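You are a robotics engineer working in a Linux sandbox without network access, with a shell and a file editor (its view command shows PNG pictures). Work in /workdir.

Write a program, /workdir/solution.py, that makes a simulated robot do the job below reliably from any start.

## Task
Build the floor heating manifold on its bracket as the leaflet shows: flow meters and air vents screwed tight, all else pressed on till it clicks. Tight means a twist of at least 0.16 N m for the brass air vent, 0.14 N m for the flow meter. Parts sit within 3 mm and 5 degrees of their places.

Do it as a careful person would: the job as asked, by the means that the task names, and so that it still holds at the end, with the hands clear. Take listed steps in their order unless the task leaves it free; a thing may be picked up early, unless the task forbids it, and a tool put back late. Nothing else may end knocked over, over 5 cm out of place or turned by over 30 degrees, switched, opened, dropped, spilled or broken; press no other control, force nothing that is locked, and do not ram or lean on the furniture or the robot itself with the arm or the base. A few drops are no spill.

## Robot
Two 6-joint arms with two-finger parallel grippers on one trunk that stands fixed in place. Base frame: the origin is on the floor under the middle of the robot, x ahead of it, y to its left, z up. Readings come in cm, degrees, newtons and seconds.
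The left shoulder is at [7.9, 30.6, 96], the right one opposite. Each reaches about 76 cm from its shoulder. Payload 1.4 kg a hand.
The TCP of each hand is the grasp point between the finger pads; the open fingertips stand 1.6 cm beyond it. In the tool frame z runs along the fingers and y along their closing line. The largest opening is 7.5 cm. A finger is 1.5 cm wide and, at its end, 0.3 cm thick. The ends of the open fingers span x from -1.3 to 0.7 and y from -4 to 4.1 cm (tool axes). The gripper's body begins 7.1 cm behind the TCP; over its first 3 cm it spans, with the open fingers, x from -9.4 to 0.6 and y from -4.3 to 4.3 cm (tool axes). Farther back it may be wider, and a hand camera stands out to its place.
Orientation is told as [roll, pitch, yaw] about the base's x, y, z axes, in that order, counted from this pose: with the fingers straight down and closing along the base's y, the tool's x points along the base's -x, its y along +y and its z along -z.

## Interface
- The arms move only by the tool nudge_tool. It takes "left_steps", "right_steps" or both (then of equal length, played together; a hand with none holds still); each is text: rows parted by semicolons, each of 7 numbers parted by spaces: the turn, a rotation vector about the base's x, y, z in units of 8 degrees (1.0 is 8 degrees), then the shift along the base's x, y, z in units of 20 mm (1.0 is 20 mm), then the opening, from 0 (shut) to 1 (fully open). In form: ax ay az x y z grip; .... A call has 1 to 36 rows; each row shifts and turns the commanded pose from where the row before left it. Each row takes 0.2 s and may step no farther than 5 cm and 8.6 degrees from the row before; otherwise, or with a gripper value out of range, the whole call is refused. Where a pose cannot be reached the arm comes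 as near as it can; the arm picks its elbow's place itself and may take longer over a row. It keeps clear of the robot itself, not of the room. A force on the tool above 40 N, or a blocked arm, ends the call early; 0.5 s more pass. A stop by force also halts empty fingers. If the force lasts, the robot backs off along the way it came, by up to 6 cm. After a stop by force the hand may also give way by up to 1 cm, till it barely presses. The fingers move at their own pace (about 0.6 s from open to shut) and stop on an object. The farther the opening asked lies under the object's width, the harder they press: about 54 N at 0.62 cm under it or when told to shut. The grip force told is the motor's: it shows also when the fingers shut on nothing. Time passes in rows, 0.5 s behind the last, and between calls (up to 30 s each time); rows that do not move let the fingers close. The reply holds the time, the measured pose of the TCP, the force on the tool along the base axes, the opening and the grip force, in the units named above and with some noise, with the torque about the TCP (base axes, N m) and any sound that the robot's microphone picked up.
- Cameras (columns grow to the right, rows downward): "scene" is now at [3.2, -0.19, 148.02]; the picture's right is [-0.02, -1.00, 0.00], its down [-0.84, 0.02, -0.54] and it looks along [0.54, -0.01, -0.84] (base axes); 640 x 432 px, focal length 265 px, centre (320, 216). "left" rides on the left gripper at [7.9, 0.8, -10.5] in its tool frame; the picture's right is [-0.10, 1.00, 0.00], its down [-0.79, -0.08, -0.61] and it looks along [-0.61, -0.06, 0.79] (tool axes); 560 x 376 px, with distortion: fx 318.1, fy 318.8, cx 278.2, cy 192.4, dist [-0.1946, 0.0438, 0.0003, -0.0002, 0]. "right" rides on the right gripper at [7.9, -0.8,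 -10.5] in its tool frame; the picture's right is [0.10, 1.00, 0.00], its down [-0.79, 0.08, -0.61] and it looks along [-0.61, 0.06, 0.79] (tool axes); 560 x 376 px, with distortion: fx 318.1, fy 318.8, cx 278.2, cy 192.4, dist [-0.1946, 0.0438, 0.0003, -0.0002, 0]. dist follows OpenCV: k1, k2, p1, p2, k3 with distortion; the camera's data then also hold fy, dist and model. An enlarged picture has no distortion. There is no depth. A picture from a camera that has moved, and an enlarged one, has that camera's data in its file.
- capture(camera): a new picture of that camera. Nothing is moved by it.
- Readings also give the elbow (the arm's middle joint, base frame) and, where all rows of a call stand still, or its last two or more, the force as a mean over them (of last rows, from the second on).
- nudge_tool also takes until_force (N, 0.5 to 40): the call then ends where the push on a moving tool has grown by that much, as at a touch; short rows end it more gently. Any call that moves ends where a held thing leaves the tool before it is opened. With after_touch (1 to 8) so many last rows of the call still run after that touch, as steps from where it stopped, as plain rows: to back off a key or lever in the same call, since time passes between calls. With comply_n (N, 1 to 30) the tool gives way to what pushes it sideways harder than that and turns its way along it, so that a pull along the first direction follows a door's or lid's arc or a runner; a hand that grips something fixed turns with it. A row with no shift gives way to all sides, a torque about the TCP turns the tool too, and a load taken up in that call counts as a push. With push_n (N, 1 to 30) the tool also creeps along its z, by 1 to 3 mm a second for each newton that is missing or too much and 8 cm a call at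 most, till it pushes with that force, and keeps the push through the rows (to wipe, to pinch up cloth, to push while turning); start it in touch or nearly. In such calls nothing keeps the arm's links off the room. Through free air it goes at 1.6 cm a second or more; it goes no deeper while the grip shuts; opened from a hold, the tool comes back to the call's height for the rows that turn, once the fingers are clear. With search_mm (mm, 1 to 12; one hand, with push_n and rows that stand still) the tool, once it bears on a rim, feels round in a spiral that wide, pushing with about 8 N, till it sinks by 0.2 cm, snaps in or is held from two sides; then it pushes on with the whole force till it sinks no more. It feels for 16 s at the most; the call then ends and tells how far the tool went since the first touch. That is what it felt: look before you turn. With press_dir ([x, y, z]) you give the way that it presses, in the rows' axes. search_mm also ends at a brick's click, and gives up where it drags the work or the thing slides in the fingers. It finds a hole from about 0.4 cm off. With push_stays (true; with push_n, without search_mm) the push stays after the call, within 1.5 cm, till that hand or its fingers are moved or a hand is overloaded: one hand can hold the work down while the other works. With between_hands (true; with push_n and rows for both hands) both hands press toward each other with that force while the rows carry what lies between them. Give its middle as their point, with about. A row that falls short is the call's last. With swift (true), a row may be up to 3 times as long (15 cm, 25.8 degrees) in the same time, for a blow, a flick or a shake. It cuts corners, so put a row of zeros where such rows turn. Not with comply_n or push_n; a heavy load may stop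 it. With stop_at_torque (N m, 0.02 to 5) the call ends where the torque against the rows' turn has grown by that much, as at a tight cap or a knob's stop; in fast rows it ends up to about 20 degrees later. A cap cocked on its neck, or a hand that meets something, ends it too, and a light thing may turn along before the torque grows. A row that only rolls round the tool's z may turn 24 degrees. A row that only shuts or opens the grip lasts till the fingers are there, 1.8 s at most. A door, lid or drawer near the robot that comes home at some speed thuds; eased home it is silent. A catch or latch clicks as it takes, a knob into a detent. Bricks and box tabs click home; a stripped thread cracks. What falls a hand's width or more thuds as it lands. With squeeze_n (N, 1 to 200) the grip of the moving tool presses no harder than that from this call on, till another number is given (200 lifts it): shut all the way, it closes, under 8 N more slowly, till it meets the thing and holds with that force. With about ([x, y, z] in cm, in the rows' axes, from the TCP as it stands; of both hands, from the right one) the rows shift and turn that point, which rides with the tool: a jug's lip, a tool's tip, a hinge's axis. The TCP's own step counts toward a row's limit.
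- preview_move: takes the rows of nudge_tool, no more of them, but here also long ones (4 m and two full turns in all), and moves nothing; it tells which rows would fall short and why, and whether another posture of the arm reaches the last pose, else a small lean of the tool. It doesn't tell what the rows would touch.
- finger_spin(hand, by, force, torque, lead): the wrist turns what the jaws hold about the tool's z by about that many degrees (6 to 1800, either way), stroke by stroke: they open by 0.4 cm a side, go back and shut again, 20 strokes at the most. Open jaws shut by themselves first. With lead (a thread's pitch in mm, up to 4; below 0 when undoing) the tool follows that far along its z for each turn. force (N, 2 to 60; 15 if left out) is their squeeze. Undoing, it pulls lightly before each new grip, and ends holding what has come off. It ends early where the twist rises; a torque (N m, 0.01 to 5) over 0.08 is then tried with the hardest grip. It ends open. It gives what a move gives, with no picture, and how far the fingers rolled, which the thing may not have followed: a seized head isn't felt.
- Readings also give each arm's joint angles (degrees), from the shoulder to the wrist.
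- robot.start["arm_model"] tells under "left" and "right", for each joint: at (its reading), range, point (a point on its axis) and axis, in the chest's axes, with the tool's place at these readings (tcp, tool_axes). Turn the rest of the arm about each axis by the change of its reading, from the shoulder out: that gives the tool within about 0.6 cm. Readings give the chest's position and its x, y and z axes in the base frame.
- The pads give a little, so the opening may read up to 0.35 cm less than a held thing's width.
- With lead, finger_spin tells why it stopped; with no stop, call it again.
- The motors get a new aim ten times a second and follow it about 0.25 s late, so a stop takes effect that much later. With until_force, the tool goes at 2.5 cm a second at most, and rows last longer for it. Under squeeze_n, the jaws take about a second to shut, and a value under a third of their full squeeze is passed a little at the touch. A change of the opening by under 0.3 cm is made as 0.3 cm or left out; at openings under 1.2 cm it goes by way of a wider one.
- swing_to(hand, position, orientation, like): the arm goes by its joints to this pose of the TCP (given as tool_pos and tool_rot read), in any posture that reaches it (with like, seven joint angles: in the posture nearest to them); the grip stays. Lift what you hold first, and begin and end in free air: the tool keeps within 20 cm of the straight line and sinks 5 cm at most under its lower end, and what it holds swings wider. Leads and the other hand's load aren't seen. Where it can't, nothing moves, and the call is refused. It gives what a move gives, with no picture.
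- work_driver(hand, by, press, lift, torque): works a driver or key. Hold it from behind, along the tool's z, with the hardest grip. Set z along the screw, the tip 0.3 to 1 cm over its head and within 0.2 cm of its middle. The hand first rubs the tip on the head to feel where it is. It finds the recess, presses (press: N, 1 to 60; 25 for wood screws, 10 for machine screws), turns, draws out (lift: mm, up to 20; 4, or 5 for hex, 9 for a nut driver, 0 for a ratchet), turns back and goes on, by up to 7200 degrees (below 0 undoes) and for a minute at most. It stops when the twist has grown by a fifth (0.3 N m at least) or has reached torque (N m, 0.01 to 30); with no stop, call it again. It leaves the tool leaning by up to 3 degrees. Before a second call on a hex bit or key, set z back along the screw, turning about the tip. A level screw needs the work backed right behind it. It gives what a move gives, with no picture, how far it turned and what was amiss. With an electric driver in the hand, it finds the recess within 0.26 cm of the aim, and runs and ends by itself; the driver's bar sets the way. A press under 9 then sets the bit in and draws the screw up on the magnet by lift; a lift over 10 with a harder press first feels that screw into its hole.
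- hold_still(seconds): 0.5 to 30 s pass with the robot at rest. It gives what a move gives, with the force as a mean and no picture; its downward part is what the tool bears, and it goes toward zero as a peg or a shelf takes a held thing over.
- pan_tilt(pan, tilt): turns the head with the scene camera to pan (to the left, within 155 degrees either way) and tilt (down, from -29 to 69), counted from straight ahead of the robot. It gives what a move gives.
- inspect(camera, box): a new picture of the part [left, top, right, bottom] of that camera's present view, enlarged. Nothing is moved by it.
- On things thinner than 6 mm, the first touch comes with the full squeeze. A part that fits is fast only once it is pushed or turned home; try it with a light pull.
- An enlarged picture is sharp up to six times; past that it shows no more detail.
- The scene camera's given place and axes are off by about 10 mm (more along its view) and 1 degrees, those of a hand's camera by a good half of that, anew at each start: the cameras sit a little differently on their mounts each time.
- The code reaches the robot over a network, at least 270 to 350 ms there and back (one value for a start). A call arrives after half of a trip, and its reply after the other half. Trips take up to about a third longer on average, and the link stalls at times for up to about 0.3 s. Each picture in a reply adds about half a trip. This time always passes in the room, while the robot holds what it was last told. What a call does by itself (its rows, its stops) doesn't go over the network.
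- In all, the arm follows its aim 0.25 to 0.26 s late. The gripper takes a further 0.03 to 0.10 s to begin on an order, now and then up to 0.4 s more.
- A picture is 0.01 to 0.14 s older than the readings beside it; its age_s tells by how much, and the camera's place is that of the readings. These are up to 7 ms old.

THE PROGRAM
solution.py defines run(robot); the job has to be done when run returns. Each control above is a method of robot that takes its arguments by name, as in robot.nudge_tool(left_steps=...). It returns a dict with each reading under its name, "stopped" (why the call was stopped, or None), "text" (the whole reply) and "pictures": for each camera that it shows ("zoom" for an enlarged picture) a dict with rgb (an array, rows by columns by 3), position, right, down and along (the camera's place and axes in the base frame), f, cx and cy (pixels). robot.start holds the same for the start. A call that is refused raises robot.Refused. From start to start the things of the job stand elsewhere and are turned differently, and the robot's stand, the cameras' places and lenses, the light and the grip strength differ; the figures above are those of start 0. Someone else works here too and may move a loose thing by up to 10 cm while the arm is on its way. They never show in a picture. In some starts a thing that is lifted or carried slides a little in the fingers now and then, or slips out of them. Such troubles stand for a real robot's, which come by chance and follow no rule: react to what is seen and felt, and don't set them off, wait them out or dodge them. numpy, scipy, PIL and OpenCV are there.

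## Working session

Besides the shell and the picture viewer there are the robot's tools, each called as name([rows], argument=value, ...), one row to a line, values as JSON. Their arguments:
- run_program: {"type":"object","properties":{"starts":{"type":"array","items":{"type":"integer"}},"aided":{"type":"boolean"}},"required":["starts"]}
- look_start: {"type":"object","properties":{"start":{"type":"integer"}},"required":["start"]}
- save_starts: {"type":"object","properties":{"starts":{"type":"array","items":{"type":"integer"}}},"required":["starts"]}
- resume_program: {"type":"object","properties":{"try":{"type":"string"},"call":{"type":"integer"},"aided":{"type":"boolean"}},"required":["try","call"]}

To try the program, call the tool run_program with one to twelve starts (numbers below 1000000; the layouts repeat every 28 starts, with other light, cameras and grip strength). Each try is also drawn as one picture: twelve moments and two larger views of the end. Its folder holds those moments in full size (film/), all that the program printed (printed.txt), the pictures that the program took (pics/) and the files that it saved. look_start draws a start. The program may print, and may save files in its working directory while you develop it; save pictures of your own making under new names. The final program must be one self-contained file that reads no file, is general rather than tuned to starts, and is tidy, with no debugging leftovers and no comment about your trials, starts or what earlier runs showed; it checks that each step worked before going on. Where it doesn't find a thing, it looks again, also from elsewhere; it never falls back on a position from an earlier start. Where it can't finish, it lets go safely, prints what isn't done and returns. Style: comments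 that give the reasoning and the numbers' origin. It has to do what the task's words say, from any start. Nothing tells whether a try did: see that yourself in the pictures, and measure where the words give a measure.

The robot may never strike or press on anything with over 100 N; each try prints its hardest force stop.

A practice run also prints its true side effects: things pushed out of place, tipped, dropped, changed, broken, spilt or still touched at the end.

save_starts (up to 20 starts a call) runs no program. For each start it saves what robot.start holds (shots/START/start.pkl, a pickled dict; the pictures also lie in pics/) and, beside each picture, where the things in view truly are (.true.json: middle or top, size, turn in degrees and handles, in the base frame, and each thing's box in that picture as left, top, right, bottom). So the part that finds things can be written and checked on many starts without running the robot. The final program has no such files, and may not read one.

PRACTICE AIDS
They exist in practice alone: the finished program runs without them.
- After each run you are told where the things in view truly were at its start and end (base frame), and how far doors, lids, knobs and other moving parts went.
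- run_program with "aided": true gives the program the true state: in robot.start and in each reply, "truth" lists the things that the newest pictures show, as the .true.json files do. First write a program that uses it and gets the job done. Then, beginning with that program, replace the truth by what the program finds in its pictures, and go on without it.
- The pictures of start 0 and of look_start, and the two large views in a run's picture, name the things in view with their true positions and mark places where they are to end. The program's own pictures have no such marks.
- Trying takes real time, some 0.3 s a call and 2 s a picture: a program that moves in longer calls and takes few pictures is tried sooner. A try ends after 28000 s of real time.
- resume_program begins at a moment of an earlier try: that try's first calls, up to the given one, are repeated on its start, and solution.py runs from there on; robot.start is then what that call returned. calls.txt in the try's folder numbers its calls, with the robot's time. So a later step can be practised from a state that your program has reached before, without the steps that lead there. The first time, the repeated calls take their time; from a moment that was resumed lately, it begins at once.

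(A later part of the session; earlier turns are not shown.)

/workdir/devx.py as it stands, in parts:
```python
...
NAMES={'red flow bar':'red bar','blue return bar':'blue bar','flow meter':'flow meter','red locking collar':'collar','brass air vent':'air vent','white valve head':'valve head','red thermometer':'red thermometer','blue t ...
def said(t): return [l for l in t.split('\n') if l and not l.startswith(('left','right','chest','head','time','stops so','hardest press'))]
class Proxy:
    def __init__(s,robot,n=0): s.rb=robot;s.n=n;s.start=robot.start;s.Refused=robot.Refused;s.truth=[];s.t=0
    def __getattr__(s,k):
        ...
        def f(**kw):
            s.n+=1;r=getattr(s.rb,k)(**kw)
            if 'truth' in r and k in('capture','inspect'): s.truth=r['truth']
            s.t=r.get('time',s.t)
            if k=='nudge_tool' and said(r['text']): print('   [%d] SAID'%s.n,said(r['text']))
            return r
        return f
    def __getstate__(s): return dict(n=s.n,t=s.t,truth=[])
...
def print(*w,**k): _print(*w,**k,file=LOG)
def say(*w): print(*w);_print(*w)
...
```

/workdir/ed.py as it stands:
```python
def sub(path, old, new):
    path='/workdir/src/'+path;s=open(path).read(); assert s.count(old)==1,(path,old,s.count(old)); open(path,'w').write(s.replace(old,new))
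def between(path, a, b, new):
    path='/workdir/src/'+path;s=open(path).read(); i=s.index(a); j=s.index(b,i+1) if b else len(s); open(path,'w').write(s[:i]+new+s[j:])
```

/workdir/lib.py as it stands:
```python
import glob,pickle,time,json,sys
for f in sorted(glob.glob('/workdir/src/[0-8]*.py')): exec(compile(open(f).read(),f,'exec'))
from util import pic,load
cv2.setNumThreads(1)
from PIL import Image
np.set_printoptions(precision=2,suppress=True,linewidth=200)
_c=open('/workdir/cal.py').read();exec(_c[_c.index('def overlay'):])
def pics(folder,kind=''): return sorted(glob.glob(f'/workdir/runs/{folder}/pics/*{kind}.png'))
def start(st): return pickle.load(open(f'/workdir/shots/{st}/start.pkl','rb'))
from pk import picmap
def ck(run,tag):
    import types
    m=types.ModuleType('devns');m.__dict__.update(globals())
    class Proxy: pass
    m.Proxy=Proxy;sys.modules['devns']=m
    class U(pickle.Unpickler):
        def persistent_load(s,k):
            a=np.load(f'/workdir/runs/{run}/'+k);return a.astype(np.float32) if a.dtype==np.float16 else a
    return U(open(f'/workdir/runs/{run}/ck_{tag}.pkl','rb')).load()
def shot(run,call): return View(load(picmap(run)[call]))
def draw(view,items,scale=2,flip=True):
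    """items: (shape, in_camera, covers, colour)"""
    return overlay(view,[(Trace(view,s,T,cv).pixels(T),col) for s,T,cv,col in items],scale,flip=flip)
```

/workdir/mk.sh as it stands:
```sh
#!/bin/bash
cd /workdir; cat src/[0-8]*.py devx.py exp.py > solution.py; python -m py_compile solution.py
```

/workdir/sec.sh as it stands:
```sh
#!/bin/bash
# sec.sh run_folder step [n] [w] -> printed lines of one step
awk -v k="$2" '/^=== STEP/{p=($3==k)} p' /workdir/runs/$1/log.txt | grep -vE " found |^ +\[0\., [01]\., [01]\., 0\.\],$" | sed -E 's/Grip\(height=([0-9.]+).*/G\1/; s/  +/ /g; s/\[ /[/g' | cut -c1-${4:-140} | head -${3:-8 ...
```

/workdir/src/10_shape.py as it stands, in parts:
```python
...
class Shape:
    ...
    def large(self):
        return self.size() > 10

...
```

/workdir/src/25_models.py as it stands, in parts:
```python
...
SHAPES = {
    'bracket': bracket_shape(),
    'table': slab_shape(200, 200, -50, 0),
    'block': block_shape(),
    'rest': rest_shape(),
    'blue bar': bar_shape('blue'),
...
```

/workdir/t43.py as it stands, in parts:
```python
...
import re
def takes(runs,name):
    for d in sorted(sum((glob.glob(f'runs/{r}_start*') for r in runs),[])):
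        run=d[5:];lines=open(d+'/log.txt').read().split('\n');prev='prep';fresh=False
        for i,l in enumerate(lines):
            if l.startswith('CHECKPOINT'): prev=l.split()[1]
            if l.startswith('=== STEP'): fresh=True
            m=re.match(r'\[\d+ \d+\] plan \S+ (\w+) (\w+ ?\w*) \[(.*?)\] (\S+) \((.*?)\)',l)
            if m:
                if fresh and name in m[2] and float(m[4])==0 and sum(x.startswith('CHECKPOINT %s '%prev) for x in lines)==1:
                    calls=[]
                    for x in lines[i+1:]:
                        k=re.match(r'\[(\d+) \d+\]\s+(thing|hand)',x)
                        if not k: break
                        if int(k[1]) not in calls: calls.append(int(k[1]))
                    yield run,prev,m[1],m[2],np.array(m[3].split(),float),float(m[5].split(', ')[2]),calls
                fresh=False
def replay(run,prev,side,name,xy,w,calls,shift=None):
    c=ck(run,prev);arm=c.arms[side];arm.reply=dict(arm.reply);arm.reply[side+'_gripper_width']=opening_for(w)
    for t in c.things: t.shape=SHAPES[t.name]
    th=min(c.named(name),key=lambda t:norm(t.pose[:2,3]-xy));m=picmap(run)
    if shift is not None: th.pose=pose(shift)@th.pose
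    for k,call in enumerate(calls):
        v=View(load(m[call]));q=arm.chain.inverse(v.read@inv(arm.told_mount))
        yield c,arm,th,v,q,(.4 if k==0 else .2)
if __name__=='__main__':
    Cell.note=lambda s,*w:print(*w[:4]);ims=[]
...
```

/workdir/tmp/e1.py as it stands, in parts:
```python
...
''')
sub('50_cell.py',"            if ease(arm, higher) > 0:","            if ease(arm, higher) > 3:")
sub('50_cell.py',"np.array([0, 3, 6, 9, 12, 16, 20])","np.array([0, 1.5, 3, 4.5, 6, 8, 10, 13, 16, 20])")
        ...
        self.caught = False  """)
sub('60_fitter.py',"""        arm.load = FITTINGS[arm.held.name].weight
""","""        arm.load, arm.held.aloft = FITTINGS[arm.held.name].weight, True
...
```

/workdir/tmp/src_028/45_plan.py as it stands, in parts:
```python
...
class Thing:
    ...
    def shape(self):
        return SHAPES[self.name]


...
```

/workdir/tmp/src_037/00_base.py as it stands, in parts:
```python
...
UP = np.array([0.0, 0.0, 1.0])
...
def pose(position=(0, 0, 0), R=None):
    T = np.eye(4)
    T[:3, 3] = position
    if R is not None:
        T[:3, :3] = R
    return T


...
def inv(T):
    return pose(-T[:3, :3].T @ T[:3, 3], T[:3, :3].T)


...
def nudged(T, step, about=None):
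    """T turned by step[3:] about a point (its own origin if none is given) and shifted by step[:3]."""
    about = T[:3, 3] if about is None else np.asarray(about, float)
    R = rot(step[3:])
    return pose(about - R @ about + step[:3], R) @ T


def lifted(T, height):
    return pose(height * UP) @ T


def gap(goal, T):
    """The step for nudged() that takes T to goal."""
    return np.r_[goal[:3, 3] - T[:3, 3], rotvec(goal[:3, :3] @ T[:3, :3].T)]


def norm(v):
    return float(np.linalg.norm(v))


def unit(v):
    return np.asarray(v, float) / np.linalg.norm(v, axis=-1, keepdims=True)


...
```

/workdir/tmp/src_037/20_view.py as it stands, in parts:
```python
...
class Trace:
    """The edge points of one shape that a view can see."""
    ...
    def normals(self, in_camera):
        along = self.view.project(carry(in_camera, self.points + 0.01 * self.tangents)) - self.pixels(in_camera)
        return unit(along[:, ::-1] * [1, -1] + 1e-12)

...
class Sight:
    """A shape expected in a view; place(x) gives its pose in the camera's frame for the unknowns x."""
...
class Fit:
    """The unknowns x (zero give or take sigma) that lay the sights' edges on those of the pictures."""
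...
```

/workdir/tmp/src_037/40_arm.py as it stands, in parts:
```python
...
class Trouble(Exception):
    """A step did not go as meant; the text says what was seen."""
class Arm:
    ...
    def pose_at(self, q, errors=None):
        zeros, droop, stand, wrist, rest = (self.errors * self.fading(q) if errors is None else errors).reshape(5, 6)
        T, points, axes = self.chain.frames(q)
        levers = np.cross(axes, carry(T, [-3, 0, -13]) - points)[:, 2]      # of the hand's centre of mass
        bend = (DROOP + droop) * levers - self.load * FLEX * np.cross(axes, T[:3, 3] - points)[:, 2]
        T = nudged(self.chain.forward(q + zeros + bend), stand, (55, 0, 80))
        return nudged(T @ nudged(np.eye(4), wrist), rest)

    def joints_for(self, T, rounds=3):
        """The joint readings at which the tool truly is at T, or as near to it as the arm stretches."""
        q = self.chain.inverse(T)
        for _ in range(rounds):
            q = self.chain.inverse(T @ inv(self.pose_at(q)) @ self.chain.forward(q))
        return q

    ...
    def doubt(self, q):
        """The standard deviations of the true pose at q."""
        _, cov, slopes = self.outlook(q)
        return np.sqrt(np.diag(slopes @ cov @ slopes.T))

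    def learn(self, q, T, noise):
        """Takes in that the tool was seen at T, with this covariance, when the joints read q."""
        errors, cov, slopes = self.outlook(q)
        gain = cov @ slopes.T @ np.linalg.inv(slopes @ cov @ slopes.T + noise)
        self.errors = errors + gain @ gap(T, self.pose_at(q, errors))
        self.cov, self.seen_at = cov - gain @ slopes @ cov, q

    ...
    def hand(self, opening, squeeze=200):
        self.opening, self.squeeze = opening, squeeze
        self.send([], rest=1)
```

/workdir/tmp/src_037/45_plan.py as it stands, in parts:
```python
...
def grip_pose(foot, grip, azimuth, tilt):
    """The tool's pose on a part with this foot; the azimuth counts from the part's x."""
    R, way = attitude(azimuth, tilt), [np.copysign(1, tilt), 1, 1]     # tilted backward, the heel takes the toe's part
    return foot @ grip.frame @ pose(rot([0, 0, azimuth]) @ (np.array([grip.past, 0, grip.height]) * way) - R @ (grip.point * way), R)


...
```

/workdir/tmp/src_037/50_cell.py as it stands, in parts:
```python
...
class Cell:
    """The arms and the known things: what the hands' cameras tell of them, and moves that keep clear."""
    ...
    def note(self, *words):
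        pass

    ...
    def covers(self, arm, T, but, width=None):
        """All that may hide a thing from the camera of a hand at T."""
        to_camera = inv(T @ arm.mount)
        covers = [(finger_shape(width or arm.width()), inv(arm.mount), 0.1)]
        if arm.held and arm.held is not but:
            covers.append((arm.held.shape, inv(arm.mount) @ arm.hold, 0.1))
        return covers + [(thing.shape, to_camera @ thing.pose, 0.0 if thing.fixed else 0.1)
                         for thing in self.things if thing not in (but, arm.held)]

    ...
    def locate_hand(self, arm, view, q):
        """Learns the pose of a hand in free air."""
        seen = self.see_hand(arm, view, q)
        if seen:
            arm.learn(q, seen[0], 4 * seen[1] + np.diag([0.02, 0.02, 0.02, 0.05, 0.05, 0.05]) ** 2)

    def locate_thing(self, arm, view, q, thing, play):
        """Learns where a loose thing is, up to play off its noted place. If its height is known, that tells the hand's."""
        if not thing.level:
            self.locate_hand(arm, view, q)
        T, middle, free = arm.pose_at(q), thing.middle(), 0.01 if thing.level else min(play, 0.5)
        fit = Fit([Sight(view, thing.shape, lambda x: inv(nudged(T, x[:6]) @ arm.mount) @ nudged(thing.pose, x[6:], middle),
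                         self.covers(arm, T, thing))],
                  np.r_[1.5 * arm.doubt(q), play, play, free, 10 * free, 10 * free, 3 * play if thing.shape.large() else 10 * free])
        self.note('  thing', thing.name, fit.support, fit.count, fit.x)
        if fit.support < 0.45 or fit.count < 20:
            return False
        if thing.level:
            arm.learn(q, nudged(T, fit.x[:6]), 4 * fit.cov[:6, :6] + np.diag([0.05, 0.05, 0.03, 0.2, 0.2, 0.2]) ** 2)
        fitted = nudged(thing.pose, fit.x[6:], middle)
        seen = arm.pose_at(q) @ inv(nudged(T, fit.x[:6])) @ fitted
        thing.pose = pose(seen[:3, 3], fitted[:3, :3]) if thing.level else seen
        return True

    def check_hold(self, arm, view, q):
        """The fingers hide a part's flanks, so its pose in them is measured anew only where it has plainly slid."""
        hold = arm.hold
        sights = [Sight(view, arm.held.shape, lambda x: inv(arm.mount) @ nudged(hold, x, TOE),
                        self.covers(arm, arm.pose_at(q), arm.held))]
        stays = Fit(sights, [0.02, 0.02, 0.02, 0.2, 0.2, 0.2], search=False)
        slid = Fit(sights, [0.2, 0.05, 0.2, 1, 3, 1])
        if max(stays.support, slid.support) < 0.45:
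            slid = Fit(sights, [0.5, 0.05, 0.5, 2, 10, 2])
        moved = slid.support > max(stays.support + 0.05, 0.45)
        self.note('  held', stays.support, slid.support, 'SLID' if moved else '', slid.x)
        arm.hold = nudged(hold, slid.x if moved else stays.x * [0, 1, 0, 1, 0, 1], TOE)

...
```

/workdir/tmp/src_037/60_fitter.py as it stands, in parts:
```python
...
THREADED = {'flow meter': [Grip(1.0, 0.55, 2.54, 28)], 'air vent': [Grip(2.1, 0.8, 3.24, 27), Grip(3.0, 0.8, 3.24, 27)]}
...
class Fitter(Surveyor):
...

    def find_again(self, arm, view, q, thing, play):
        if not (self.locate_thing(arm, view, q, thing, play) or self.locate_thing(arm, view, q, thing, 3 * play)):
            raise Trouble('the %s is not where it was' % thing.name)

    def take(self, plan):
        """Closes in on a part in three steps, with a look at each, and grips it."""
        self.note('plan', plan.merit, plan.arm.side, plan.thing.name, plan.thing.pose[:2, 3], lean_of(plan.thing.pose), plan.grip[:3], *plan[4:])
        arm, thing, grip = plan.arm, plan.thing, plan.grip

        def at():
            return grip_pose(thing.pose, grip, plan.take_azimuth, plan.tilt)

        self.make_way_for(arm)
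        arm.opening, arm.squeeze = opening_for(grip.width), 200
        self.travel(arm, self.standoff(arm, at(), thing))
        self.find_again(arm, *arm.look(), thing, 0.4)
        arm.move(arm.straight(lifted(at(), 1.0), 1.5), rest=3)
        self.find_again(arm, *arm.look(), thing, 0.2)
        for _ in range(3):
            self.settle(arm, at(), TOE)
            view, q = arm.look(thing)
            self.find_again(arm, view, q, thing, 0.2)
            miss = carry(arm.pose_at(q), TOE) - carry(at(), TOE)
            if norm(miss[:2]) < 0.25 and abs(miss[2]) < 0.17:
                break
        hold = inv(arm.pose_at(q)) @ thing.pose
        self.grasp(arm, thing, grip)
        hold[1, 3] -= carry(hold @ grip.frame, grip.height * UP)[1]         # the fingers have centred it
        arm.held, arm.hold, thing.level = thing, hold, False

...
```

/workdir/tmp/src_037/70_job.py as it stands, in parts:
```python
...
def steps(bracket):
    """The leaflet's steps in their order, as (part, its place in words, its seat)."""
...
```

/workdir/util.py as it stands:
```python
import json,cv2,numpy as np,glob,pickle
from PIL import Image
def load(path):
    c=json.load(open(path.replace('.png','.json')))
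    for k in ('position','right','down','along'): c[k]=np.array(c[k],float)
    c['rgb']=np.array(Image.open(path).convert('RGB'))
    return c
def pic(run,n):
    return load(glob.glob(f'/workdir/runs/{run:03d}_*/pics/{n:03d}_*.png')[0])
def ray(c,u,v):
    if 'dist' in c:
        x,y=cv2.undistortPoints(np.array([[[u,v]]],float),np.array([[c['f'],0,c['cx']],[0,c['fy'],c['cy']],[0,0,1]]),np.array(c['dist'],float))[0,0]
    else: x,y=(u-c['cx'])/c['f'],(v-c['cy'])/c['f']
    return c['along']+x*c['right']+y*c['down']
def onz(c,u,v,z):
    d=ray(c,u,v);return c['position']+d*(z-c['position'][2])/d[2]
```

View /workdir/tmp/m.png

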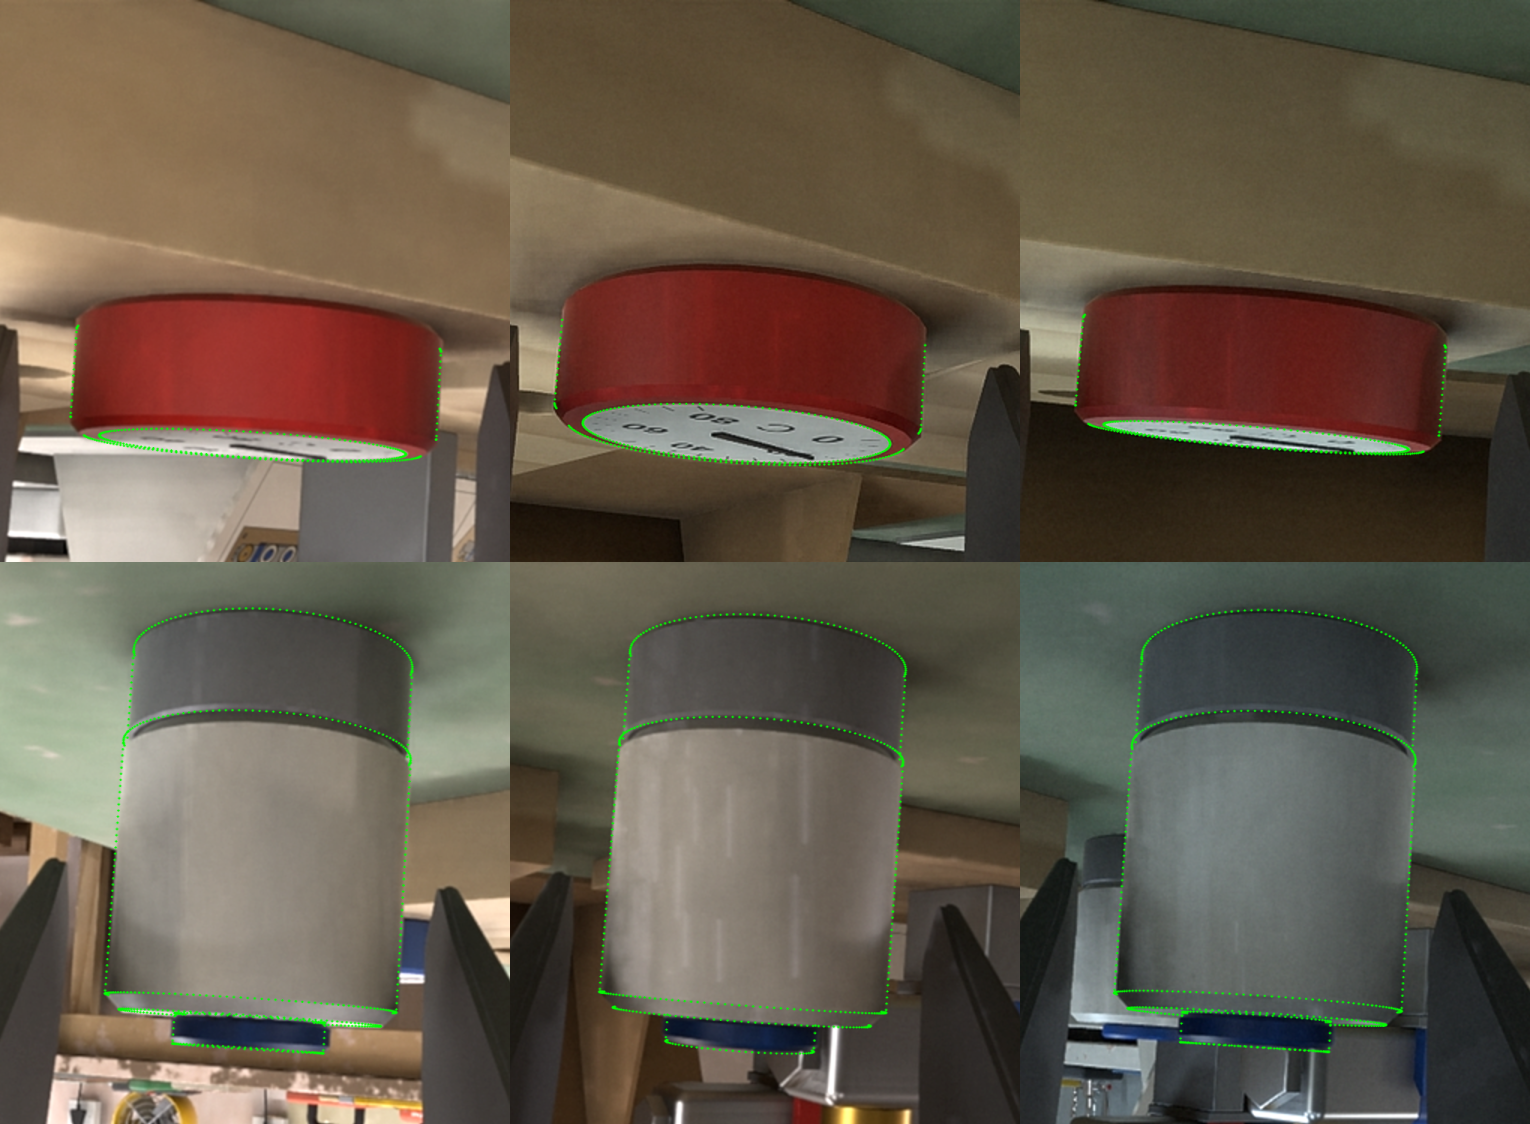

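```bash
cd /workdir && cat > tmp/e6.py <<'E'
from ed import *
sub('50_cell.py',"0.0 if thing.fixed else 0.1)","0.0 if thing.fixed or thing.shape.slab else 0.1)")
E
PYTHONPATH=/workdir python tmp/e6.py; cat > t44.py <<'E'
from t43 import *
import lib,copy,multiprocessing as mp
BAL=[0]
_init=Trace.__init__
def init(self,view,shape,in_camera,covers=(),spacing=4.0):
    _init(self,view,shape,in_camera,covers,spacing)
    if BAL[0] and len(self) and not shape.large():
        n=self.normals(in_camera);d=((n@n.T)**4)@self.votes;v=self.votes/d**BAL[0];self.votes=v*self.votes.sum()/v.sum()
Trace.__init__=init
S=[]
Cell.note=lambda s,*w:S.append(w[2]) if w[0]=='  thing' else None
def job(a):
    t,bal=a;BAL[0]=bal;out=[]
    for k,(c,arm,th,v,q,play) in enumerate(replay(*t)):
        if k>2: break
        st=(arm.errors.copy(),arm.cov.copy(),arm.seen_at)
        try: c.find_again(arm,v,q,th,play)
        except Trouble: out.append((k,0,0,9,S[-1]));break
        ref=inv(arm.pose_at(q))@th.pose;P=th.pose;st2=(arm.errors.copy(),arm.cov.copy(),arm.seen_at);out.append((k,0,0,0,S[-1]))
        d=unit(arm.pose_at(q)[:3,2]*[1,1,0]);e=np.cross(UP,d)
        for a,b in ((1,0),(-1,.3),(.4,.7),(2.5,1.5)) if k!=1 else ():
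            arm.errors,arm.cov,arm.seen_at=st;th.pose=pose(a*d+b*e)@P
            try: c.find_again(arm,v,q,th,play);out.append((k,a,b,norm((inv(arm.pose_at(q))@th.pose-ref)[:3,3]),S[-1]))
            except Trouble: out.append((k,a,b,-1,S[-1]))
        th.pose=P;arm.errors,arm.cov,arm.seen_at=st2
    return out
if __name__=='__main__':
    for name in sys.argv[1].split(','):
        ts=list(takes(['033','037'],name));ts=ts[::max(1,len(ts)//int(sys.argv[2]))]
        for bal in eval(sys.argv[3]):
            with mp.Pool(2) as p: R=np.array(sum(p.map(job,[(t,bal) for t in ts]),[]))
            r=R[R[:,1]==0];print(name,len(ts),'bal',bal,'plain support',np.percentile(r[:,4],[0,5,50]))
            for k in (0,2):
                r=R[(R[:,0]==k)&(R[:,1]!=0)];bad=r[r[:,3]>.35];print('   look',k,'n',len(r),'rejected',(r[:,3]<0).sum(),'wrong',len(bad),'their support',np.sort(bad[:,4])[::-1][:14])
E
OMP_NUM_THREADS=1 OPENBLAS_NUM_THREADS=1 timeout 570 python t44.py "therm,valve head,collar,flow meter,air vent" 14 "[0,1]"
```

```text
therm 14 bal 0 plain support [0.65 0.72 0.86]
   look 0 n 56 rejected 0 wrong 10 their support [0.81 0.8  0.75 0.7  0.59 0.58 0.54 0.54 0.48 0.46]
   look 2 n 56 rejected 2 wrong 39 their support [0.83 0.83 0.82 0.82 0.82 0.81 0.81 0.79 0.78 0.78 0.78 0.77 0.76 0.76]
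therm 14 bal 1 plain support [0.71 0.78 0.86]
   look 0 n 56 rejected 1 wrong 6 their support [0.61 0.53 0.51 0.47 0.46 0.46]
   look 2 n 56 rejected 4 wrong 33 their support [0.76 0.73 0.73 0.71 0.71 0.7  0.69 0.69 0.69 0.68 0.68 0.67 0.67 0.66]
valve head 15 bal 0 plain support [0.58 0.63 0.71]
   look 0 n 56 rejected 0 wrong 9 their support [0.64 0.57 0.57 0.52 0.49 0.48 0.47 0.46 0.45]
   look 2 n 56 rejected 11 wrong 14 their support [0.59 0.58 0.58 0.58 0.58 0.57 0.56 0.56 0.53 0.52 0.51 0.5  0.49 0.49]
valve head 15 bal 1 plain support [0.59 0.63 0.71]
   look 0 n 56 rejected 0 wrong 4 their support [0.5  0.49 0.48 0.46]
   look 2 n 56 rejected 14 wrong 9 their support [0.57 0.56 0.56 0.55 0.54 0.53 0.5  0.49 0.47]
collar 16 bal 0 plain support [0.63 0.65 0.79]
   look 0 n 64 rejected 0 wrong 5 their support [0.53 0.47 0.47 0.46 0.46]
   look 2 n 64 rejected 12 wrong 18 their support [0.72 0.7  0.69 0.69 0.68 0.68 0.67 0.66 0.65 0.65 0.64 0.62 0.61 0.59]
collar 16 bal 1 plain support [0.64 0.68 0.79]
   look 0 n 64 rejected 0 wrong 8 their support [0.78 0.77 0.75 0.55 0.54 0.53 0.46 0.46]
   look 2 n 64 rejected 11 wrong 26 their support [0.71 0.69 0.66 0.64 0.63 0.63 0.62 0.62 0.62 0.61 0.61 0.6  0.6  0.6 ]
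flow meter 17 bal 0 plain support [0.69 0.74 0.82]
   look 0 n 68 rejected 0 wrong 12 their support [0.65 0.63 0.61 0.56 0.56 0.53 0.52 0.5  0.49 0.49 0.47 0.47]
   look 2 n 68 rejected 1 wrong 17 their support [0.72 0.68 0.66 0.66 0.63 0.61 0.59 0.55 0.53 0.52 0.52 0.51 0.5  0.48]
flow meter 17 bal 1 plain support [0.66 0.68 0.82]
   look 0 n 68 rejected 0 wrong 12 their support [0.68 0.63 0.63 0.62 0.61 0.54 0.53 0.51 0.49 0.49 0.47 0.45]
   look 2 n 68 rejected 1 wrong 21 their support [0.71 0.69 0.69 0.68 0.64 0.64 0.63 0.62 0.58 0.57 0.57 0.57 0.53 0.53]
air vent 18 bal 0 plain support [0.66 0.67 0.74]
   look 0 n 72 rejected 0 wrong 4 their support [0.68 0.59 0.5  0.48]
   look 2 n 72 rejected 1 wrong 25 their support [0.65 0.64 0.63 0.61 0.6  0.59 0.58 0.57 0.56 0.56 0.56 0.56 0.56 0.55]
air vent 18 bal 1 plain support [0.67 0.68 0.74]
   look 0 n 72 rejected 0 wrong 5 their support [0.67 0.51 0.49 0.46 0.45]
   look 2 n 72 rejected 0 wrong 27 their support [0.65 0.63 0.62 0.59 0.57 0.56 0.56 0.55 0.55 0.55 0.54 0.54 0.54 0.54]
```

```bash
cd /workdir && cat > tmp/e7.py <<'E'
from ed import *
between('50_cell.py','    def locate_thing','    def check_hold','''    def fit_thing(self, arm, view, q, thing, P, play):
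        """Fits a loose thing, up to play off pose P, together with the hand. Gives the fit and the thing's pose."""
        T, middle, free = arm.pose_at(q), thing.shape.middle(P), 0.01 if thing.level else min(play, 0.5)
        fit = Fit([Sight(view, thing.shape, lambda x: inv(nudged(T, x[:6]) @ arm.mount) @ nudged(P, x[6:], middle),
                         self.covers(arm, T, thing))],
                  np.r_[1.5 * arm.doubt(q), play, play, free, 10 * free, 10 * free, 3 * play if thing.shape.large() else 10 * free])
        return fit, nudged(P, fit.x[6:], middle)

    def locate_thing(self, arm, view, q, thing, play):
        """Learns where a loose thing is. It should be within play of its noted place, but may have been moved, and
        then some of its edges still fit there: so it is always sought farther off too. If its height is known, that
        tells the hand's."""
        if not thing.level:
            self.locate_hand(arm, view, q)
        fit, fitted = self.fit_thing(arm, view, q, thing, thing.pose, play)
        for wider in (3 * play, 7 * play):
            rival = self.fit_thing(arm, view, q, thing, self.fit_thing(arm, view, q, thing, thing.pose, wider)[1], play)
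            if rival[0].support > fit.support + 0.03:
                fit, fitted = rival
        self.note('  thing', thing.name, fit.support, fit.count, gap(fitted, thing.pose))
        if fit.support < 0.45 or fit.count < 20:
            raise Trouble('the %s is not where it was' % thing.name)
        T = nudged(arm.pose_at(q), fit.x[:6])
        if thing.level:
            arm.learn(q, T, 4 * fit.cov[:6, :6] + np.diag([0.05, 0.05, 0.03, 0.2, 0.2, 0.2]) ** 2)
        seen = arm.pose_at(q) @ inv(T) @ fitted
        thing.pose = pose(seen[:3, 3], fitted[:3, :3]) if thing.level else seen

''')
between('60_fitter.py','    def find_again','    def take','')
s=open('/workdir/src/60_fitter.py').read().replace('self.find_again(','self.locate_thing(');open('/workdir/src/60_fitter.py','w').write(s)
E
PYTHONPATH=/workdir python tmp/e7.py; sed -i 's/find_again/locate_thing/g' t43.py t44.py; time OMP_NUM_THREADS=1 OPENBLAS_NUM_THREADS=1 timeout 570 python t44.py "therm,collar,air vent" 14 "[0,0.5,1]"
```

```text
therm 14 bal 0 plain support [0.65 0.72 0.86]
   look 0 n 56 rejected 0 wrong 2 their support [0.81 0.8 ]
   look 2 n 56 rejected 0 wrong 12 their support [0.79 0.78 0.78 0.77 0.74 0.73 0.73 0.72 0.71 0.7  0.62 0.49]
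therm 14 bal 0.5 plain support [0.65 0.73 0.86]
   look 0 n 56 rejected 0 wrong 0 their support []
   look 2 n 56 rejected 0 wrong 5 their support [0.77 0.77 0.76 0.68 0.64]
therm 14 bal 1 plain support [0.71 0.78 0.86]
   look 0 n 56 rejected 0 wrong 0 their support []
   look 2 n 56 rejected 0 wrong 3 their support [0.73 0.63 0.49]
collar 16 bal 0 plain support [0.63 0.65 0.79]
   look 0 n 64 rejected 1 wrong 0 their support []
   look 2 n 64 rejected 0 wrong 8 their support [0.72 0.69 0.68 0.68 0.67 0.65 0.65 0.64]
collar 16 bal 0.5 plain support [0.61 0.66 0.78]
   look 0 n 64 rejected 0 wrong 3 their support [0.83 0.79 0.77]
   look 2 n 64 rejected 0 wrong 11 their support [0.73 0.67 0.67 0.66 0.66 0.63 0.63 0.62 0.62 0.62 0.6 ]
collar 16 bal 1 plain support [0.64 0.68 0.79]
   look 0 n 64 rejected 0 wrong 4 their support [0.83 0.78 0.77 0.75]
   look 2 n 64 rejected 1 wrong 1 their support [0.7]
air vent 18 bal 0 plain support [0.66 0.67 0.74]
   look 0 n 72 rejected 0 wrong 1 their support [0.68]
   look 2 n 72 rejected 0 wrong 3 their support [0.61 0.56 0.54]
air vent 18 bal 0.5 plain support [0.67 0.67 0.74]
   look 0 n 72 rejected 0 wrong 1 their support [0.68]
   look 2 n 72 rejected 0 wrong 6 their support [0.6  0.58 0.56 0.49 0.49 0.48]
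air vent 18 bal 1 plain support [0.67 0.68 0.74]
   look 0 n 72 rejected 0 wrong 1 their support [0.67]
   look 2 n 72 rejected 0 wrong 3 their support [0.57 0.55 0.54]
real	6m30.884s
user	12m14.795s
sys	0m9.811s
```

```bash
cd /workdir && sed -i 's/03\[137\]/03[37]/' t45.py; export OMP_NUM_THREADS=1 OPENBLAS_NUM_THREADS=1; SRC=/workdir/tmp/src_037 timeout 280 python t45.py 2>&1 | tail -8; timeout 280 python t45.py 2>&1 | tail -8
```

```text
blue thermometer true [0.66 0.67 0.69 0.7 ] 0.76 false [0. 0. 0. 0.]
red thermometer true [0.72 0.74 0.75 0.75] 0.77 false [0.29 0.29 0.26 0.25]
valve head true [0.64 0.64 0.65 0.65] 0.7 false [0.24 0.2  0.2  0.19]
air vent true [0.59 0.61 0.64 0.68] 0.76 false [0.34 0.32 0.32 0.31]
collar true [0.62 0.69 0.7  0.73] 0.81 false [0.3  0.29 0.29 0.27]
flow meter true [0.47 0.5  0.52 0.52] 0.65 false [0.37 0.35 0.32 0.29]
blue thermometer true [0.77 0.79 0.8  0.81] 0.83 false [0. 0. 0. 0.]
red thermometer true [0.8  0.81 0.82 0.83] 0.86 false [0.3  0.3  0.29 0.28]
valve head true [0.64 0.64 0.65 0.65] 0.7 false [0.22 0.21 0.2  0.2 ]
air vent true [0.59 0.61 0.65 0.68] 0.76 false [0.34 0.32 0.31 0.31]
collar true [0.62 0.69 0.7  0.73] 0.81 false [0.32 0.28 0.28 0.27]
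flow meter true [0.47 0.51 0.51 0.53] 0.65 false [0.32 0.32 0.3  0.27]
```

```bash
cd /workdir && for p in "037_start42 3" "037_start42 4" "037_start45 2" "037_start45 3" "037_start45 4"; do echo "#### $p"; ./sec.sh $p 200 170 | grep -B5 -A1 -m1 -E "fell short|passed its limit|blocked"; done
```

```text
#### 037_start42 3
[270 591] hand 0.75 1335 [-0.06 0.02 -0.11 -0.04 -0. 0.08]
[270 591] off [0.09 0.02 0.01 0.08 -0.03 -0.04]
[273 595] held 0.76 0.78 [-0.06 -0.02 0.05 0.15 -0.82 -0.28]
[273 595] hand 0.76 1368 [0.1 -0.09 0.22 0.28 -0.15 -0.06]
[273 595] gauge [0.14 0.05 0.73 0.43 -0. 0.27] by joints [-0.04 0.14 0.51] [-0.64 -0.91 5.99]
 [274] SAID ['stopped in row 10 (right hand): the force on the tool passed its limit at 40 N (the readings are from after the stop); the commanded pose is now the measure
flow meter, middle socket: right arm stopped in row 10 (right hand): the force on the tool passed its limit at 40 N (the readings are from after the stop); the commanded 
#### 037_start42 4
[451 960] hand 0.76 1107 [-0.08 0.04 0.01 -0.01 -0.18 -0.01]
[453 965] width 2.52
[454 969] turned 102.14 False 0.09 2.49
[458 978] width 2.49
[459 982] turned 101.97 False 0.07 2.52
flow meter, right socket: right arm fell short of a row
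 TRUTH flow meter [([62.5, -7.0, 89.4], 0), ([62.5, -1.5, 89.0], 0), ([62.5, 4.0, 89.0], 0)] KNOWN [(array([61.3 , -8.17, 89.53]), 0)] missing []
#### 037_start45 2
[244 571] width 2.51
[245 578] turned 92.59 False 0.11 2.54
[249 586] width 2.51
[250 591] turned 93.88 False 0.06 2.54
[254 598] width 2.48
 [255] SAID ['stopped in row 8 (left hand): the force on the tool passed its limit at 40 N (the readings are from after the stop); the commanded pose is now the measured 
flow meter, left socket: left arm stopped in row 8 (left hand): the force on the tool passed its limit at 40 N (the readings are from after the stop); the commanded pose 
#### 037_start45 3
[344 776] width 2.51
[345 781] turned 82.29 False 0.18 2.48
[350 790] width 2.51
 [351] SAID ['stopped in row 10 (right hand): the torque grew by the amount asked; the commanded pose is now the measured one']
[351 794] turned 59.23 True -0.05 2.51
 [354] SAID ['stopped in row 3 (right hand): the arm was blocked; the commanded pose is now the measured one']
flow meter, middle socket: right arm stopped in row 3 (right hand): the arm was blocked; the commanded pose is now the measured one
#### 037_start45 4
[490 1083] width 2.48
[491 1087] turned 90.57 False 0.08 2.54
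[495 1095] width 2.54
 [496] SAID ['stopped in row 4 (right hand): the torque grew by the amount asked; the commanded pose is now the measured one']
[496 1097] turned 12.5 True -0.09 2.54
flow meter, right socket: right arm fell short of a row
 TRUTH flow meter [([62.5, -1.5, 89.0], 0), ([62.5, -7.0, 89.4], 0), ([62.5, 4.0, 89.0], 0)] KNOWN [(array([64.6 , -6.24, 89.53]), 0)] missing []
```

```bash
cd /workdir && cat > t46.py <<'E'
from lib import *
import re
for run,step in (('037_start42',3),('037_start42',4),('037_start42',5),('037_start42',6),('037_start45',2),('037_start45',3),('037_start45',4)):
    log=open(f'runs/{run}/log.txt').read().split('=== STEP %d '%step)[1].split('=== STEP')[0]
    c=ck(run,step)
    for t in c.things: t.shape=SHAPES[t.name]
    name,_,seat=c.steps[step]
    for m in re.finditer(r'stroke (\w+) (\S+) (\S+) (\S+) (\S+)',log):
        arm=c.arms[m[1]];g=[g for g in THREADED[name] if g.height==float(m[2])][0];tilt,a,b=map(float,m.groups()[2:])
        Q=np.array([arm.joints_for(grip_pose(lifted(seat,.26),g,az,tilt)) for az in np.linspace(a,b,8)])
        print(run,step,m[0],'\n  elbow',Q[:,2].round(),'pitch',Q[:,3].round(),'yaw',Q[:,4].round(),'roll',Q[[0,-1],5].round());break
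print(arm.chain.limits.T)
E
python t46.py; python - <<'E'
import pickle,numpy as np
np.set_printoptions(precision=1,suppress=True,linewidth=200)
L=pickle.load(open('/workdir/runs/037_start34/looks.pkl','rb'))
for l in L[-3:]: print(l['call'],l['side'],l['q'],l['aim'])
E
./sec.sh 037_start34 12 30 170; tail -5 runs/037_start34/calls.txt
```

```text
037_start42 3 stroke right 1.0 55 67.5 -15.0 
  elbow [47. 61. 68. 71. 71. 67. 59. 44.] pitch [29. 15.  8.  5.  5.  9. 17. 32.] yaw [ 52.  62.  73.  85.  96. 108. 119. 129.] roll [-35.  32.]
037_start42 4 stroke right 1.0 60 75.0 -30.0 
  elbow [50. 72. 83. 88. 88. 83. 72. 50.] pitch [ 32.   8.  -4. -10. -10.  -4.   9.  33.] yaw [ 39.  51.  66.  82.  98. 114. 128. 140.] roll [-47.  43.]
037_start42 5 stroke right 2.1 60 75.0 -30.0 
  elbow [47. 73. 85. 92. 94. 91. 83. 68.] pitch [ 42.  14.  -2.  -9. -11.  -8.   2.  20.] yaw [ 35.  46.  60.  75.  92. 108. 123. 136.] roll [-56.  35.]
037_start42 6 stroke right 2.1 45 67.5 -52.5 
  elbow [ 91. 101. 106. 107. 104.  97.  84.  65.] pitch [23.  9.  1. -0.  4. 15. 33. 58.] yaw [ 54.  65.  79.  93. 107. 120. 129. 134.] roll [-48.  77.]
037_start45 2 stroke left 1.0 60 22.5 -75.0 
  elbow [55. 72. 81. 85. 85. 80. 70. 50.] pitch [ 24.   5.  -5. -10.  -9.  -4.   7.  28.] yaw [137. 125. 112.  97.  82.  67.  53.  42.] roll [ 38. -41.]
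037_start45 3 stroke right 1.0 60 67.5 -15.0 
  elbow [36. 56. 65. 69. 69. 65. 56. 37.] pitch [33. 16.  8.  4.  4.  8. 16. 33.] yaw [ 49.  60.  71.  84.  96. 109. 121. 131.] roll [-31.  30.]
037_start45 4 stroke right 1.0 60 67.5 -22.5 
  elbow [46. 65. 74. 79. 79. 75. 67. 50.] pitch [32. 14.  4. -0. -1.  3. 12. 29.] yaw [ 45.  56.  69.  82.  96. 110. 123. 134.] roll [-37.  33.]
[[-148.  -88.    2.  -88.    2. -118.]
 [ 173.  118.  175.   88.  178.  118.]]
783 right [32.4 34.7 96.   1.6 96.3  9.6] [32.5 34.6 96.2  1.  98.1 10.4]
794 right [ 33.9  22.5 104.8   3.7  98.   10.5] [ 33.8  22.6 104.5   4.2  99.2  11.3]
815 right [ 15.3  28.2 119.6  -1.4  87.1   0.8] [ 15.3  28.5 119.4  -2.4  87.6   1.6]
=== STEP 12 valve head right boss
[794 1780] plan 0.76 right valve head [47.83 -28.51] 0.0 (3.0, 0.5, 4.0) 50 22.5 60.0 0.0
[796 1790] thing valve head 0.8 212 [0.02 -0. -0.06 0.05 0.18 -0. -0.15 0.05 0. -0.01 -0.02 -0. ]
[798 1793] thing valve head 0.78 269 [-0.01 -0.02 -0.03 0.05 0.09 -0. 0.02 0.07 0. -0.01 -0.01 -0. ]
[800 1795] thing valve head 0.77 452 [-0.01 -0.01 -0. 0.08 0.03 -0. 0.03 0.04 0. -0.02 -0.01 -0. ]
[801 1797] width 3.88
EMULATED DROP valve head from [46.01 -26.59 85.97] tumble 30
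 [803] SAID ['heard: thud, thud, thud, thud']
 [804] SAID ['heard: thud']
valve head, right boss: the valve head has left the fingers
[810 1813] occupant valve head 0.06 [0.08 -0.68 0.1 -3.79 -2.01 -0. ]
[813 1813] candidate valve head 0.62 [54.78 -13.99 76.79] 142.67
[815 1826] hand 0.75 1060 [0.12 -0.03 0.03 -0.07 0.1 0.19]
[815 1826] examined valve head 0.04 0.19 [53.3 -13.54 80.18] 72.8 [(np.float64(0.03), 173), (np.float64(0.04), 73), (np.float64(0.04), 95), (np.float64(0.03), 128), (np.f
[815 1826] candidate valve head 0.28 [31.76 -13.18 75.96] 60.69
valve head, right boss: right arm fell short of a row
[818 1832] occupant valve head 0.06 [0.07 -0.69 0.1 -3.65 -1.69 0. ]
valve head, right boss: right arm fell short of a row
FAILED 12 valve head 55 s [52.5, -1.5] t1 z82.1
CHECKPOINT 12 820
=== STEP 12 valve head right boss
[821 1835] occupant valve head 0.06 [-0.12 -0.67 0.25 -3.91 2.08 -0. ]
valve head, right boss: right arm fell short of a row
[824 1838] occupant valve head 0.06 [-0.12 -0.51 0.27 0.1 0.36 -0. ]
valve head, right boss: right arm fell short of a row
[827 1841] occupant valve head 0.06 [-0.1 -0.66 0.37 -5.44 0.79 0. ]
valve head, right boss: right arm fell short of a row
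FAILED 12 valve head 9 s [52.5, -1.5] t1 z82.1
CHECKPOINT 12 829
=== STEP 12 valve head right boss
889 1904.8 s nudge_tool
890 1905.1 s inspect
891 1906.7 s nudge_tool
892 1907.8 s nudge_tool
893 1908.9 s nudge_tool
```

```bash
cd /workdir && sed -n '459,468p' runs/037_start42/calls.txt; sed -n '495,503p' runs/037_start45/calls.txt;  sed -n '814,822p' runs/037_start34/calls.txt; python - <<'E'
s=open('/workdir/devx.py').read()
s=s.replace("def said(t): return [l for l in t.split('\\n') if l and not l.startswith(('left','right',","def said(t): return [l for l in t.split('\\n') if l and not l.startswith(('left_','right_',")
s=s.replace("if k=='nudge_tool' and said(r['text']): print('   [%d] SAID'%s.n,said(r['text']))","""if k=='nudge_tool' and said(r['text']):
                print('   [%d] SAID'%s.n,said(r['text']))
                if any(w in r['text'] for w in('out of reach','limit at','blocked','leant')): print('[%d 0] state'%s.n,*[(x,r[x]) for x in r if x.startswith([y for y in kw if y.endswith('steps')][0][:4]) and x[-4:] in('gles','_pos','orce')])""")
open('/workdir/devx.py','w').write(s)
E
cat > exp.py <<'E'
def go(robot): say(robot.start['text'])
E
./mk.sh
```

```text
459 982.1 s nudge_tool
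460 984.2 s nudge_tool
461 985.2 s nudge_tool
462 986.5 s nudge_tool
463 988.7 s nudge_tool
464 993.9 s nudge_tool
465 994.2 s inspect
466 994.7 s inspect
467 995.3 s inspect
468 1002.9 s nudge_tool
495 1095.2 s nudge_tool
496 1097.1 s nudge_tool
497 1098.7 s nudge_tool
498 1099.8 s nudge_tool
499 1101.0 s nudge_tool
500 1103.3 s nudge_tool
501 1108.2 s nudge_tool
502 1108.5 s inspect
503 1109.1 s inspect
814 1825.7 s nudge_tool
815 1826.0 s capture
816 1830.8 s nudge_tool
817 1831.9 s nudge_tool
818 1832.2 s inspect
819 1833.9 s nudge_tool
820 1835.0 s nudge_tool
821 1835.3 s inspect
822 1836.9 s nudge_tool
```

resume_program(try="037_start42", call=461, aided=true)

```text
start 42: the program ran to its end; ended at 985 s after 0 calls; force stops 1, the hardest at 40 N; side effects: none; picture: runs/038_start42/film.png
truly, at the start (base frame, cm): red flow bar middle [48.9, 29.2, 78.3], turned 10.0 degrees; blue return bar middle [50.3, 21.3, 78.3], turned 10.0 degrees; flow meter middle [66.5, -29.6, 78.6], turned -101.0 degrees; flow meter middle [65.3, -35.5, 78.6], turned -101.0 degrees; flow meter middle [64.2, -41.4, 78.6], turned -101.0 degrees; red locking collar middle [44.0, 11.6, 74.9], turned -78.0 degrees; red locking collar middle [41.3, 1.5, 74.9], turned -125.0 degrees; red locking collar middle [45.1, -15.2, 74.9], turned -106.0 degrees; brass air vent middle [60.6, -28.5, 78.3], turned -101.0 degrees; brass air vent middle [58.3, -40.2, 78.3], turned -101.0 degrees; white valve head middle [43.7, -21.0, 76.7], turned -91.0 degrees; white valve head middle [40.6, -27.2, 76.7], turned -106.0 degrees; white valve head middle [42.7, -40.5, 76.7], turned -102.0 degrees; red thermometer middle [54.2, -27.2, 75.8], turned -101.0 degrees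; blue thermometer middle [51.9, -39.0, 75.8], turned -101.0 degrees; drilled parts block middle [59.2, -34.3, 75.1], turned -101.0 degrees
truly, at the end (base frame, cm): red flow bar middle [62.5, -0.7, 84.3], turned -90.0 degrees; blue return bar middle [52.5, -0.7, 80.3], turned -90.0 degrees; flow meter middle [62.5, -7.0, 89.4], turned 19.0 degrees; flow meter middle [62.5, -1.5, 89.0], turned -96.0 degrees; flow meter middle [62.5, 4.0, 89.0], turned -101.0 degrees; red locking collar middle [44.0, 11.6, 74.9], turned -78.0 degrees; red locking collar middle [41.3, 1.5, 74.9], turned -125.0 degrees; red locking collar middle [45.1, -15.2, 74.9], turned -106.0 degrees; brass air vent middle [60.6, -28.5, 78.3], turned -101.0 degrees; brass air vent middle [58.3, -40.2, 78.3], turned -101.0 degrees; white valve head middle [43.7, -21.0, 76.7], turned -91.0 degrees; white valve head middle [40.6, -27.2, 76.7], turned -106.0 degrees; white valve head middle [42.7, -40.5, 76.7], turned -102.0 degrees; red thermometer middle [54.2, -27.2, 75.8], turned -101.0 degrees; blue thermometer middle [51.9, -39.0, 75.8], turned -101.0 degrees; wiring chart middle [84.0, -24.0, 87.2], turned 90.0 degrees
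time: 985.2
left_tool_pos: [30.26, 44.7, 100.19]
left_tool_rot: [-0.5, -6.9, 27.9]
left_force: [-1.2, 0.2, -0.5]
left_mean force: [0.21, -0.07, 0.13]
left_torque: [0.01, 0.01, 0.01]
left_gripper_width: 3.89
left_finger_force: 0.0
left_joint angles: [-31.2, 5.9, 0.0, 92.6, 74.6, 89.1, -3.3]
left_elbow: [10.02, 32.5, 122.3]
right_tool_pos: [62.06, -6.68, 88.29]
right_tool_rot: [-1.8, -61.7, -25.1]
right_force: [0.5, 0.3, 0.3]
right_mean force: [0.31, 0.12, 0.06]
right_torque: [-0.01, -0.01, 0.0]
right_gripper_width: 3.92
right_finger_force: 0.0
right_joint angles: [32.9, 55.9, 0.0, 60.1, 21.3, 139.7, 38.6]
right_elbow: [26.01, -17.0, 110.81]
right joints allow a turn about the tool's z of: [80.0, -160.0]
chest position: [0.0, -0.01, 95.98]
chest axes: [[1.0, 0.0, 0.0], [0.0, 1.0, 0.0], [0.0, 0.0, 1.0]]
head pan, tilt: [-5.1, 55.0]
stops so far: 1, the hardest at 40 N
```

resume_program(try="037_start42", call=460, aided=true)

```text
start 42: the program ran to its end; ended at 984 s after 0 calls; force stops 1, the hardest at 40 N; side effects: none; picture: runs/039_start42/film.png
truly, at the start (base frame, cm): red flow bar middle [48.9, 29.2, 78.3], turned 10.0 degrees; blue return bar middle [50.3, 21.3, 78.3], turned 10.0 degrees; flow meter middle [66.5, -29.6, 78.6], turned -101.0 degrees; flow meter middle [65.3, -35.5, 78.6], turned -101.0 degrees; flow meter middle [64.2, -41.4, 78.6], turned -101.0 degrees; red locking collar middle [44.0, 11.6, 74.9], turned -78.0 degrees; red locking collar middle [41.3, 1.5, 74.9], turned -125.0 degrees; red locking collar middle [45.1, -15.2, 74.9], turned -106.0 degrees; brass air vent middle [60.6, -28.5, 78.3], turned -101.0 degrees; brass air vent middle [58.3, -40.2, 78.3], turned -101.0 degrees; white valve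 head middle [43.7, -21.0, 76.7], turned -91.0 degrees; white valve head middle [40.6, -27.2, 76.7], turned -106.0 degrees; white valve head middle [42.7, -40.5, 76.7], turned -102.0 degrees; red thermometer middle [54.2, -27.2, 75.8], turned -101.0 degrees; blue thermometer middle [51.9, -39.0, 75.8], turned -101.0 degrees; drilled parts block middle [59.2, -34.3, 75.1], turned -101.0 degrees
truly, at the end (base frame, cm): red flow bar middle [62.5, -0.7, 84.3], turned -90.0 degrees; blue return bar middle [52.5, -0.7, 80.3], turned -90.0 degrees; flow meter middle [62.5, -7.0, 89.4], turned 19.0 degrees; flow meter middle [62.5, -1.5, 89.0], turned -96.0 degrees; flow meter middle [62.5, 4.0, 89.0], turned -101.0 degrees; red locking collar middle [44.0, 11.6, 74.9], turned -78.0 degrees; red locking collar middle [41.3, 1.5, 74.9], turned -125.0 degrees; red locking collar middle [45.1, -15.2, 74.9], turned -106.0 degrees; brass air vent middle [60.6, -28.5, 78.3], turned -101.0 degrees; brass air vent middle [58.3, -40.2, 78.3], turned -101.0 degrees; white valve head middle [43.7, -21.0, 76.7], turned -91.0 degrees; white valve head middle [40.6, -27.2, 76.7], turned -106.0 degrees; white valve head middle [42.7, -40.5, 76.7], turned -102.0 degrees; red thermometer middle [54.2, -27.2, 75.8], turned -101.0 degrees; blue thermometer middle [51.9, -39.0, 75.8], turned -101.0 degrees; wiring chart middle [84.0, -24.0, 87.2], turned 90.0 degrees
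time: 984.2
left_tool_pos: [30.26, 44.7, 100.19]
left_tool_rot: [-0.5, -6.9, 27.9]
left_force: [-1.2, 0.2, -0.5]
left_mean force: [0.18, -0.07, 0.12]
left_torque: [0.01, 0.01, 0.01]
left_gripper_width: 3.89
left_finger_force: 0.0
left_joint angles: [-31.2, 5.9, 0.0, 92.6, 74.6, 89.1, -3.3]
left_elbow: [10.02, 32.5, 122.3]
right_tool_pos: [62.06, -6.69, 88.29]
right_tool_rot: [-1.8, -61.7, -25.1]
right_force: [0.5, 0.3, 0.3]
right_mean force: [1.04, 0.28, -0.34]
right_torque: [-0.01, -0.01, 0.0]
right_gripper_width: 3.92
right_finger_force: 0.0
right_joint angles: [32.9, 55.9, 0.0, 60.1, 21.3, 139.7, 38.6]
right_elbow: [26.01, -17.0, 110.81]
right hand out of reach, approached as far as the arm can: row 1 (row 1: the arm can't take that pose from this posture; short by 0.0 cm and 3.0 degrees)
right joints allow a turn about the tool's z of: [80.0, -160.0]
chest position: [0.0, -0.01, 95.98]
chest axes: [[1.0, 0.0, 0.0], [0.0, 1.0, 0.0], [0.0, 0.0, 1.0]]
head pan, tilt: [-5.1, 55.0]
stops so far: 1, the hardest at 40 N
```

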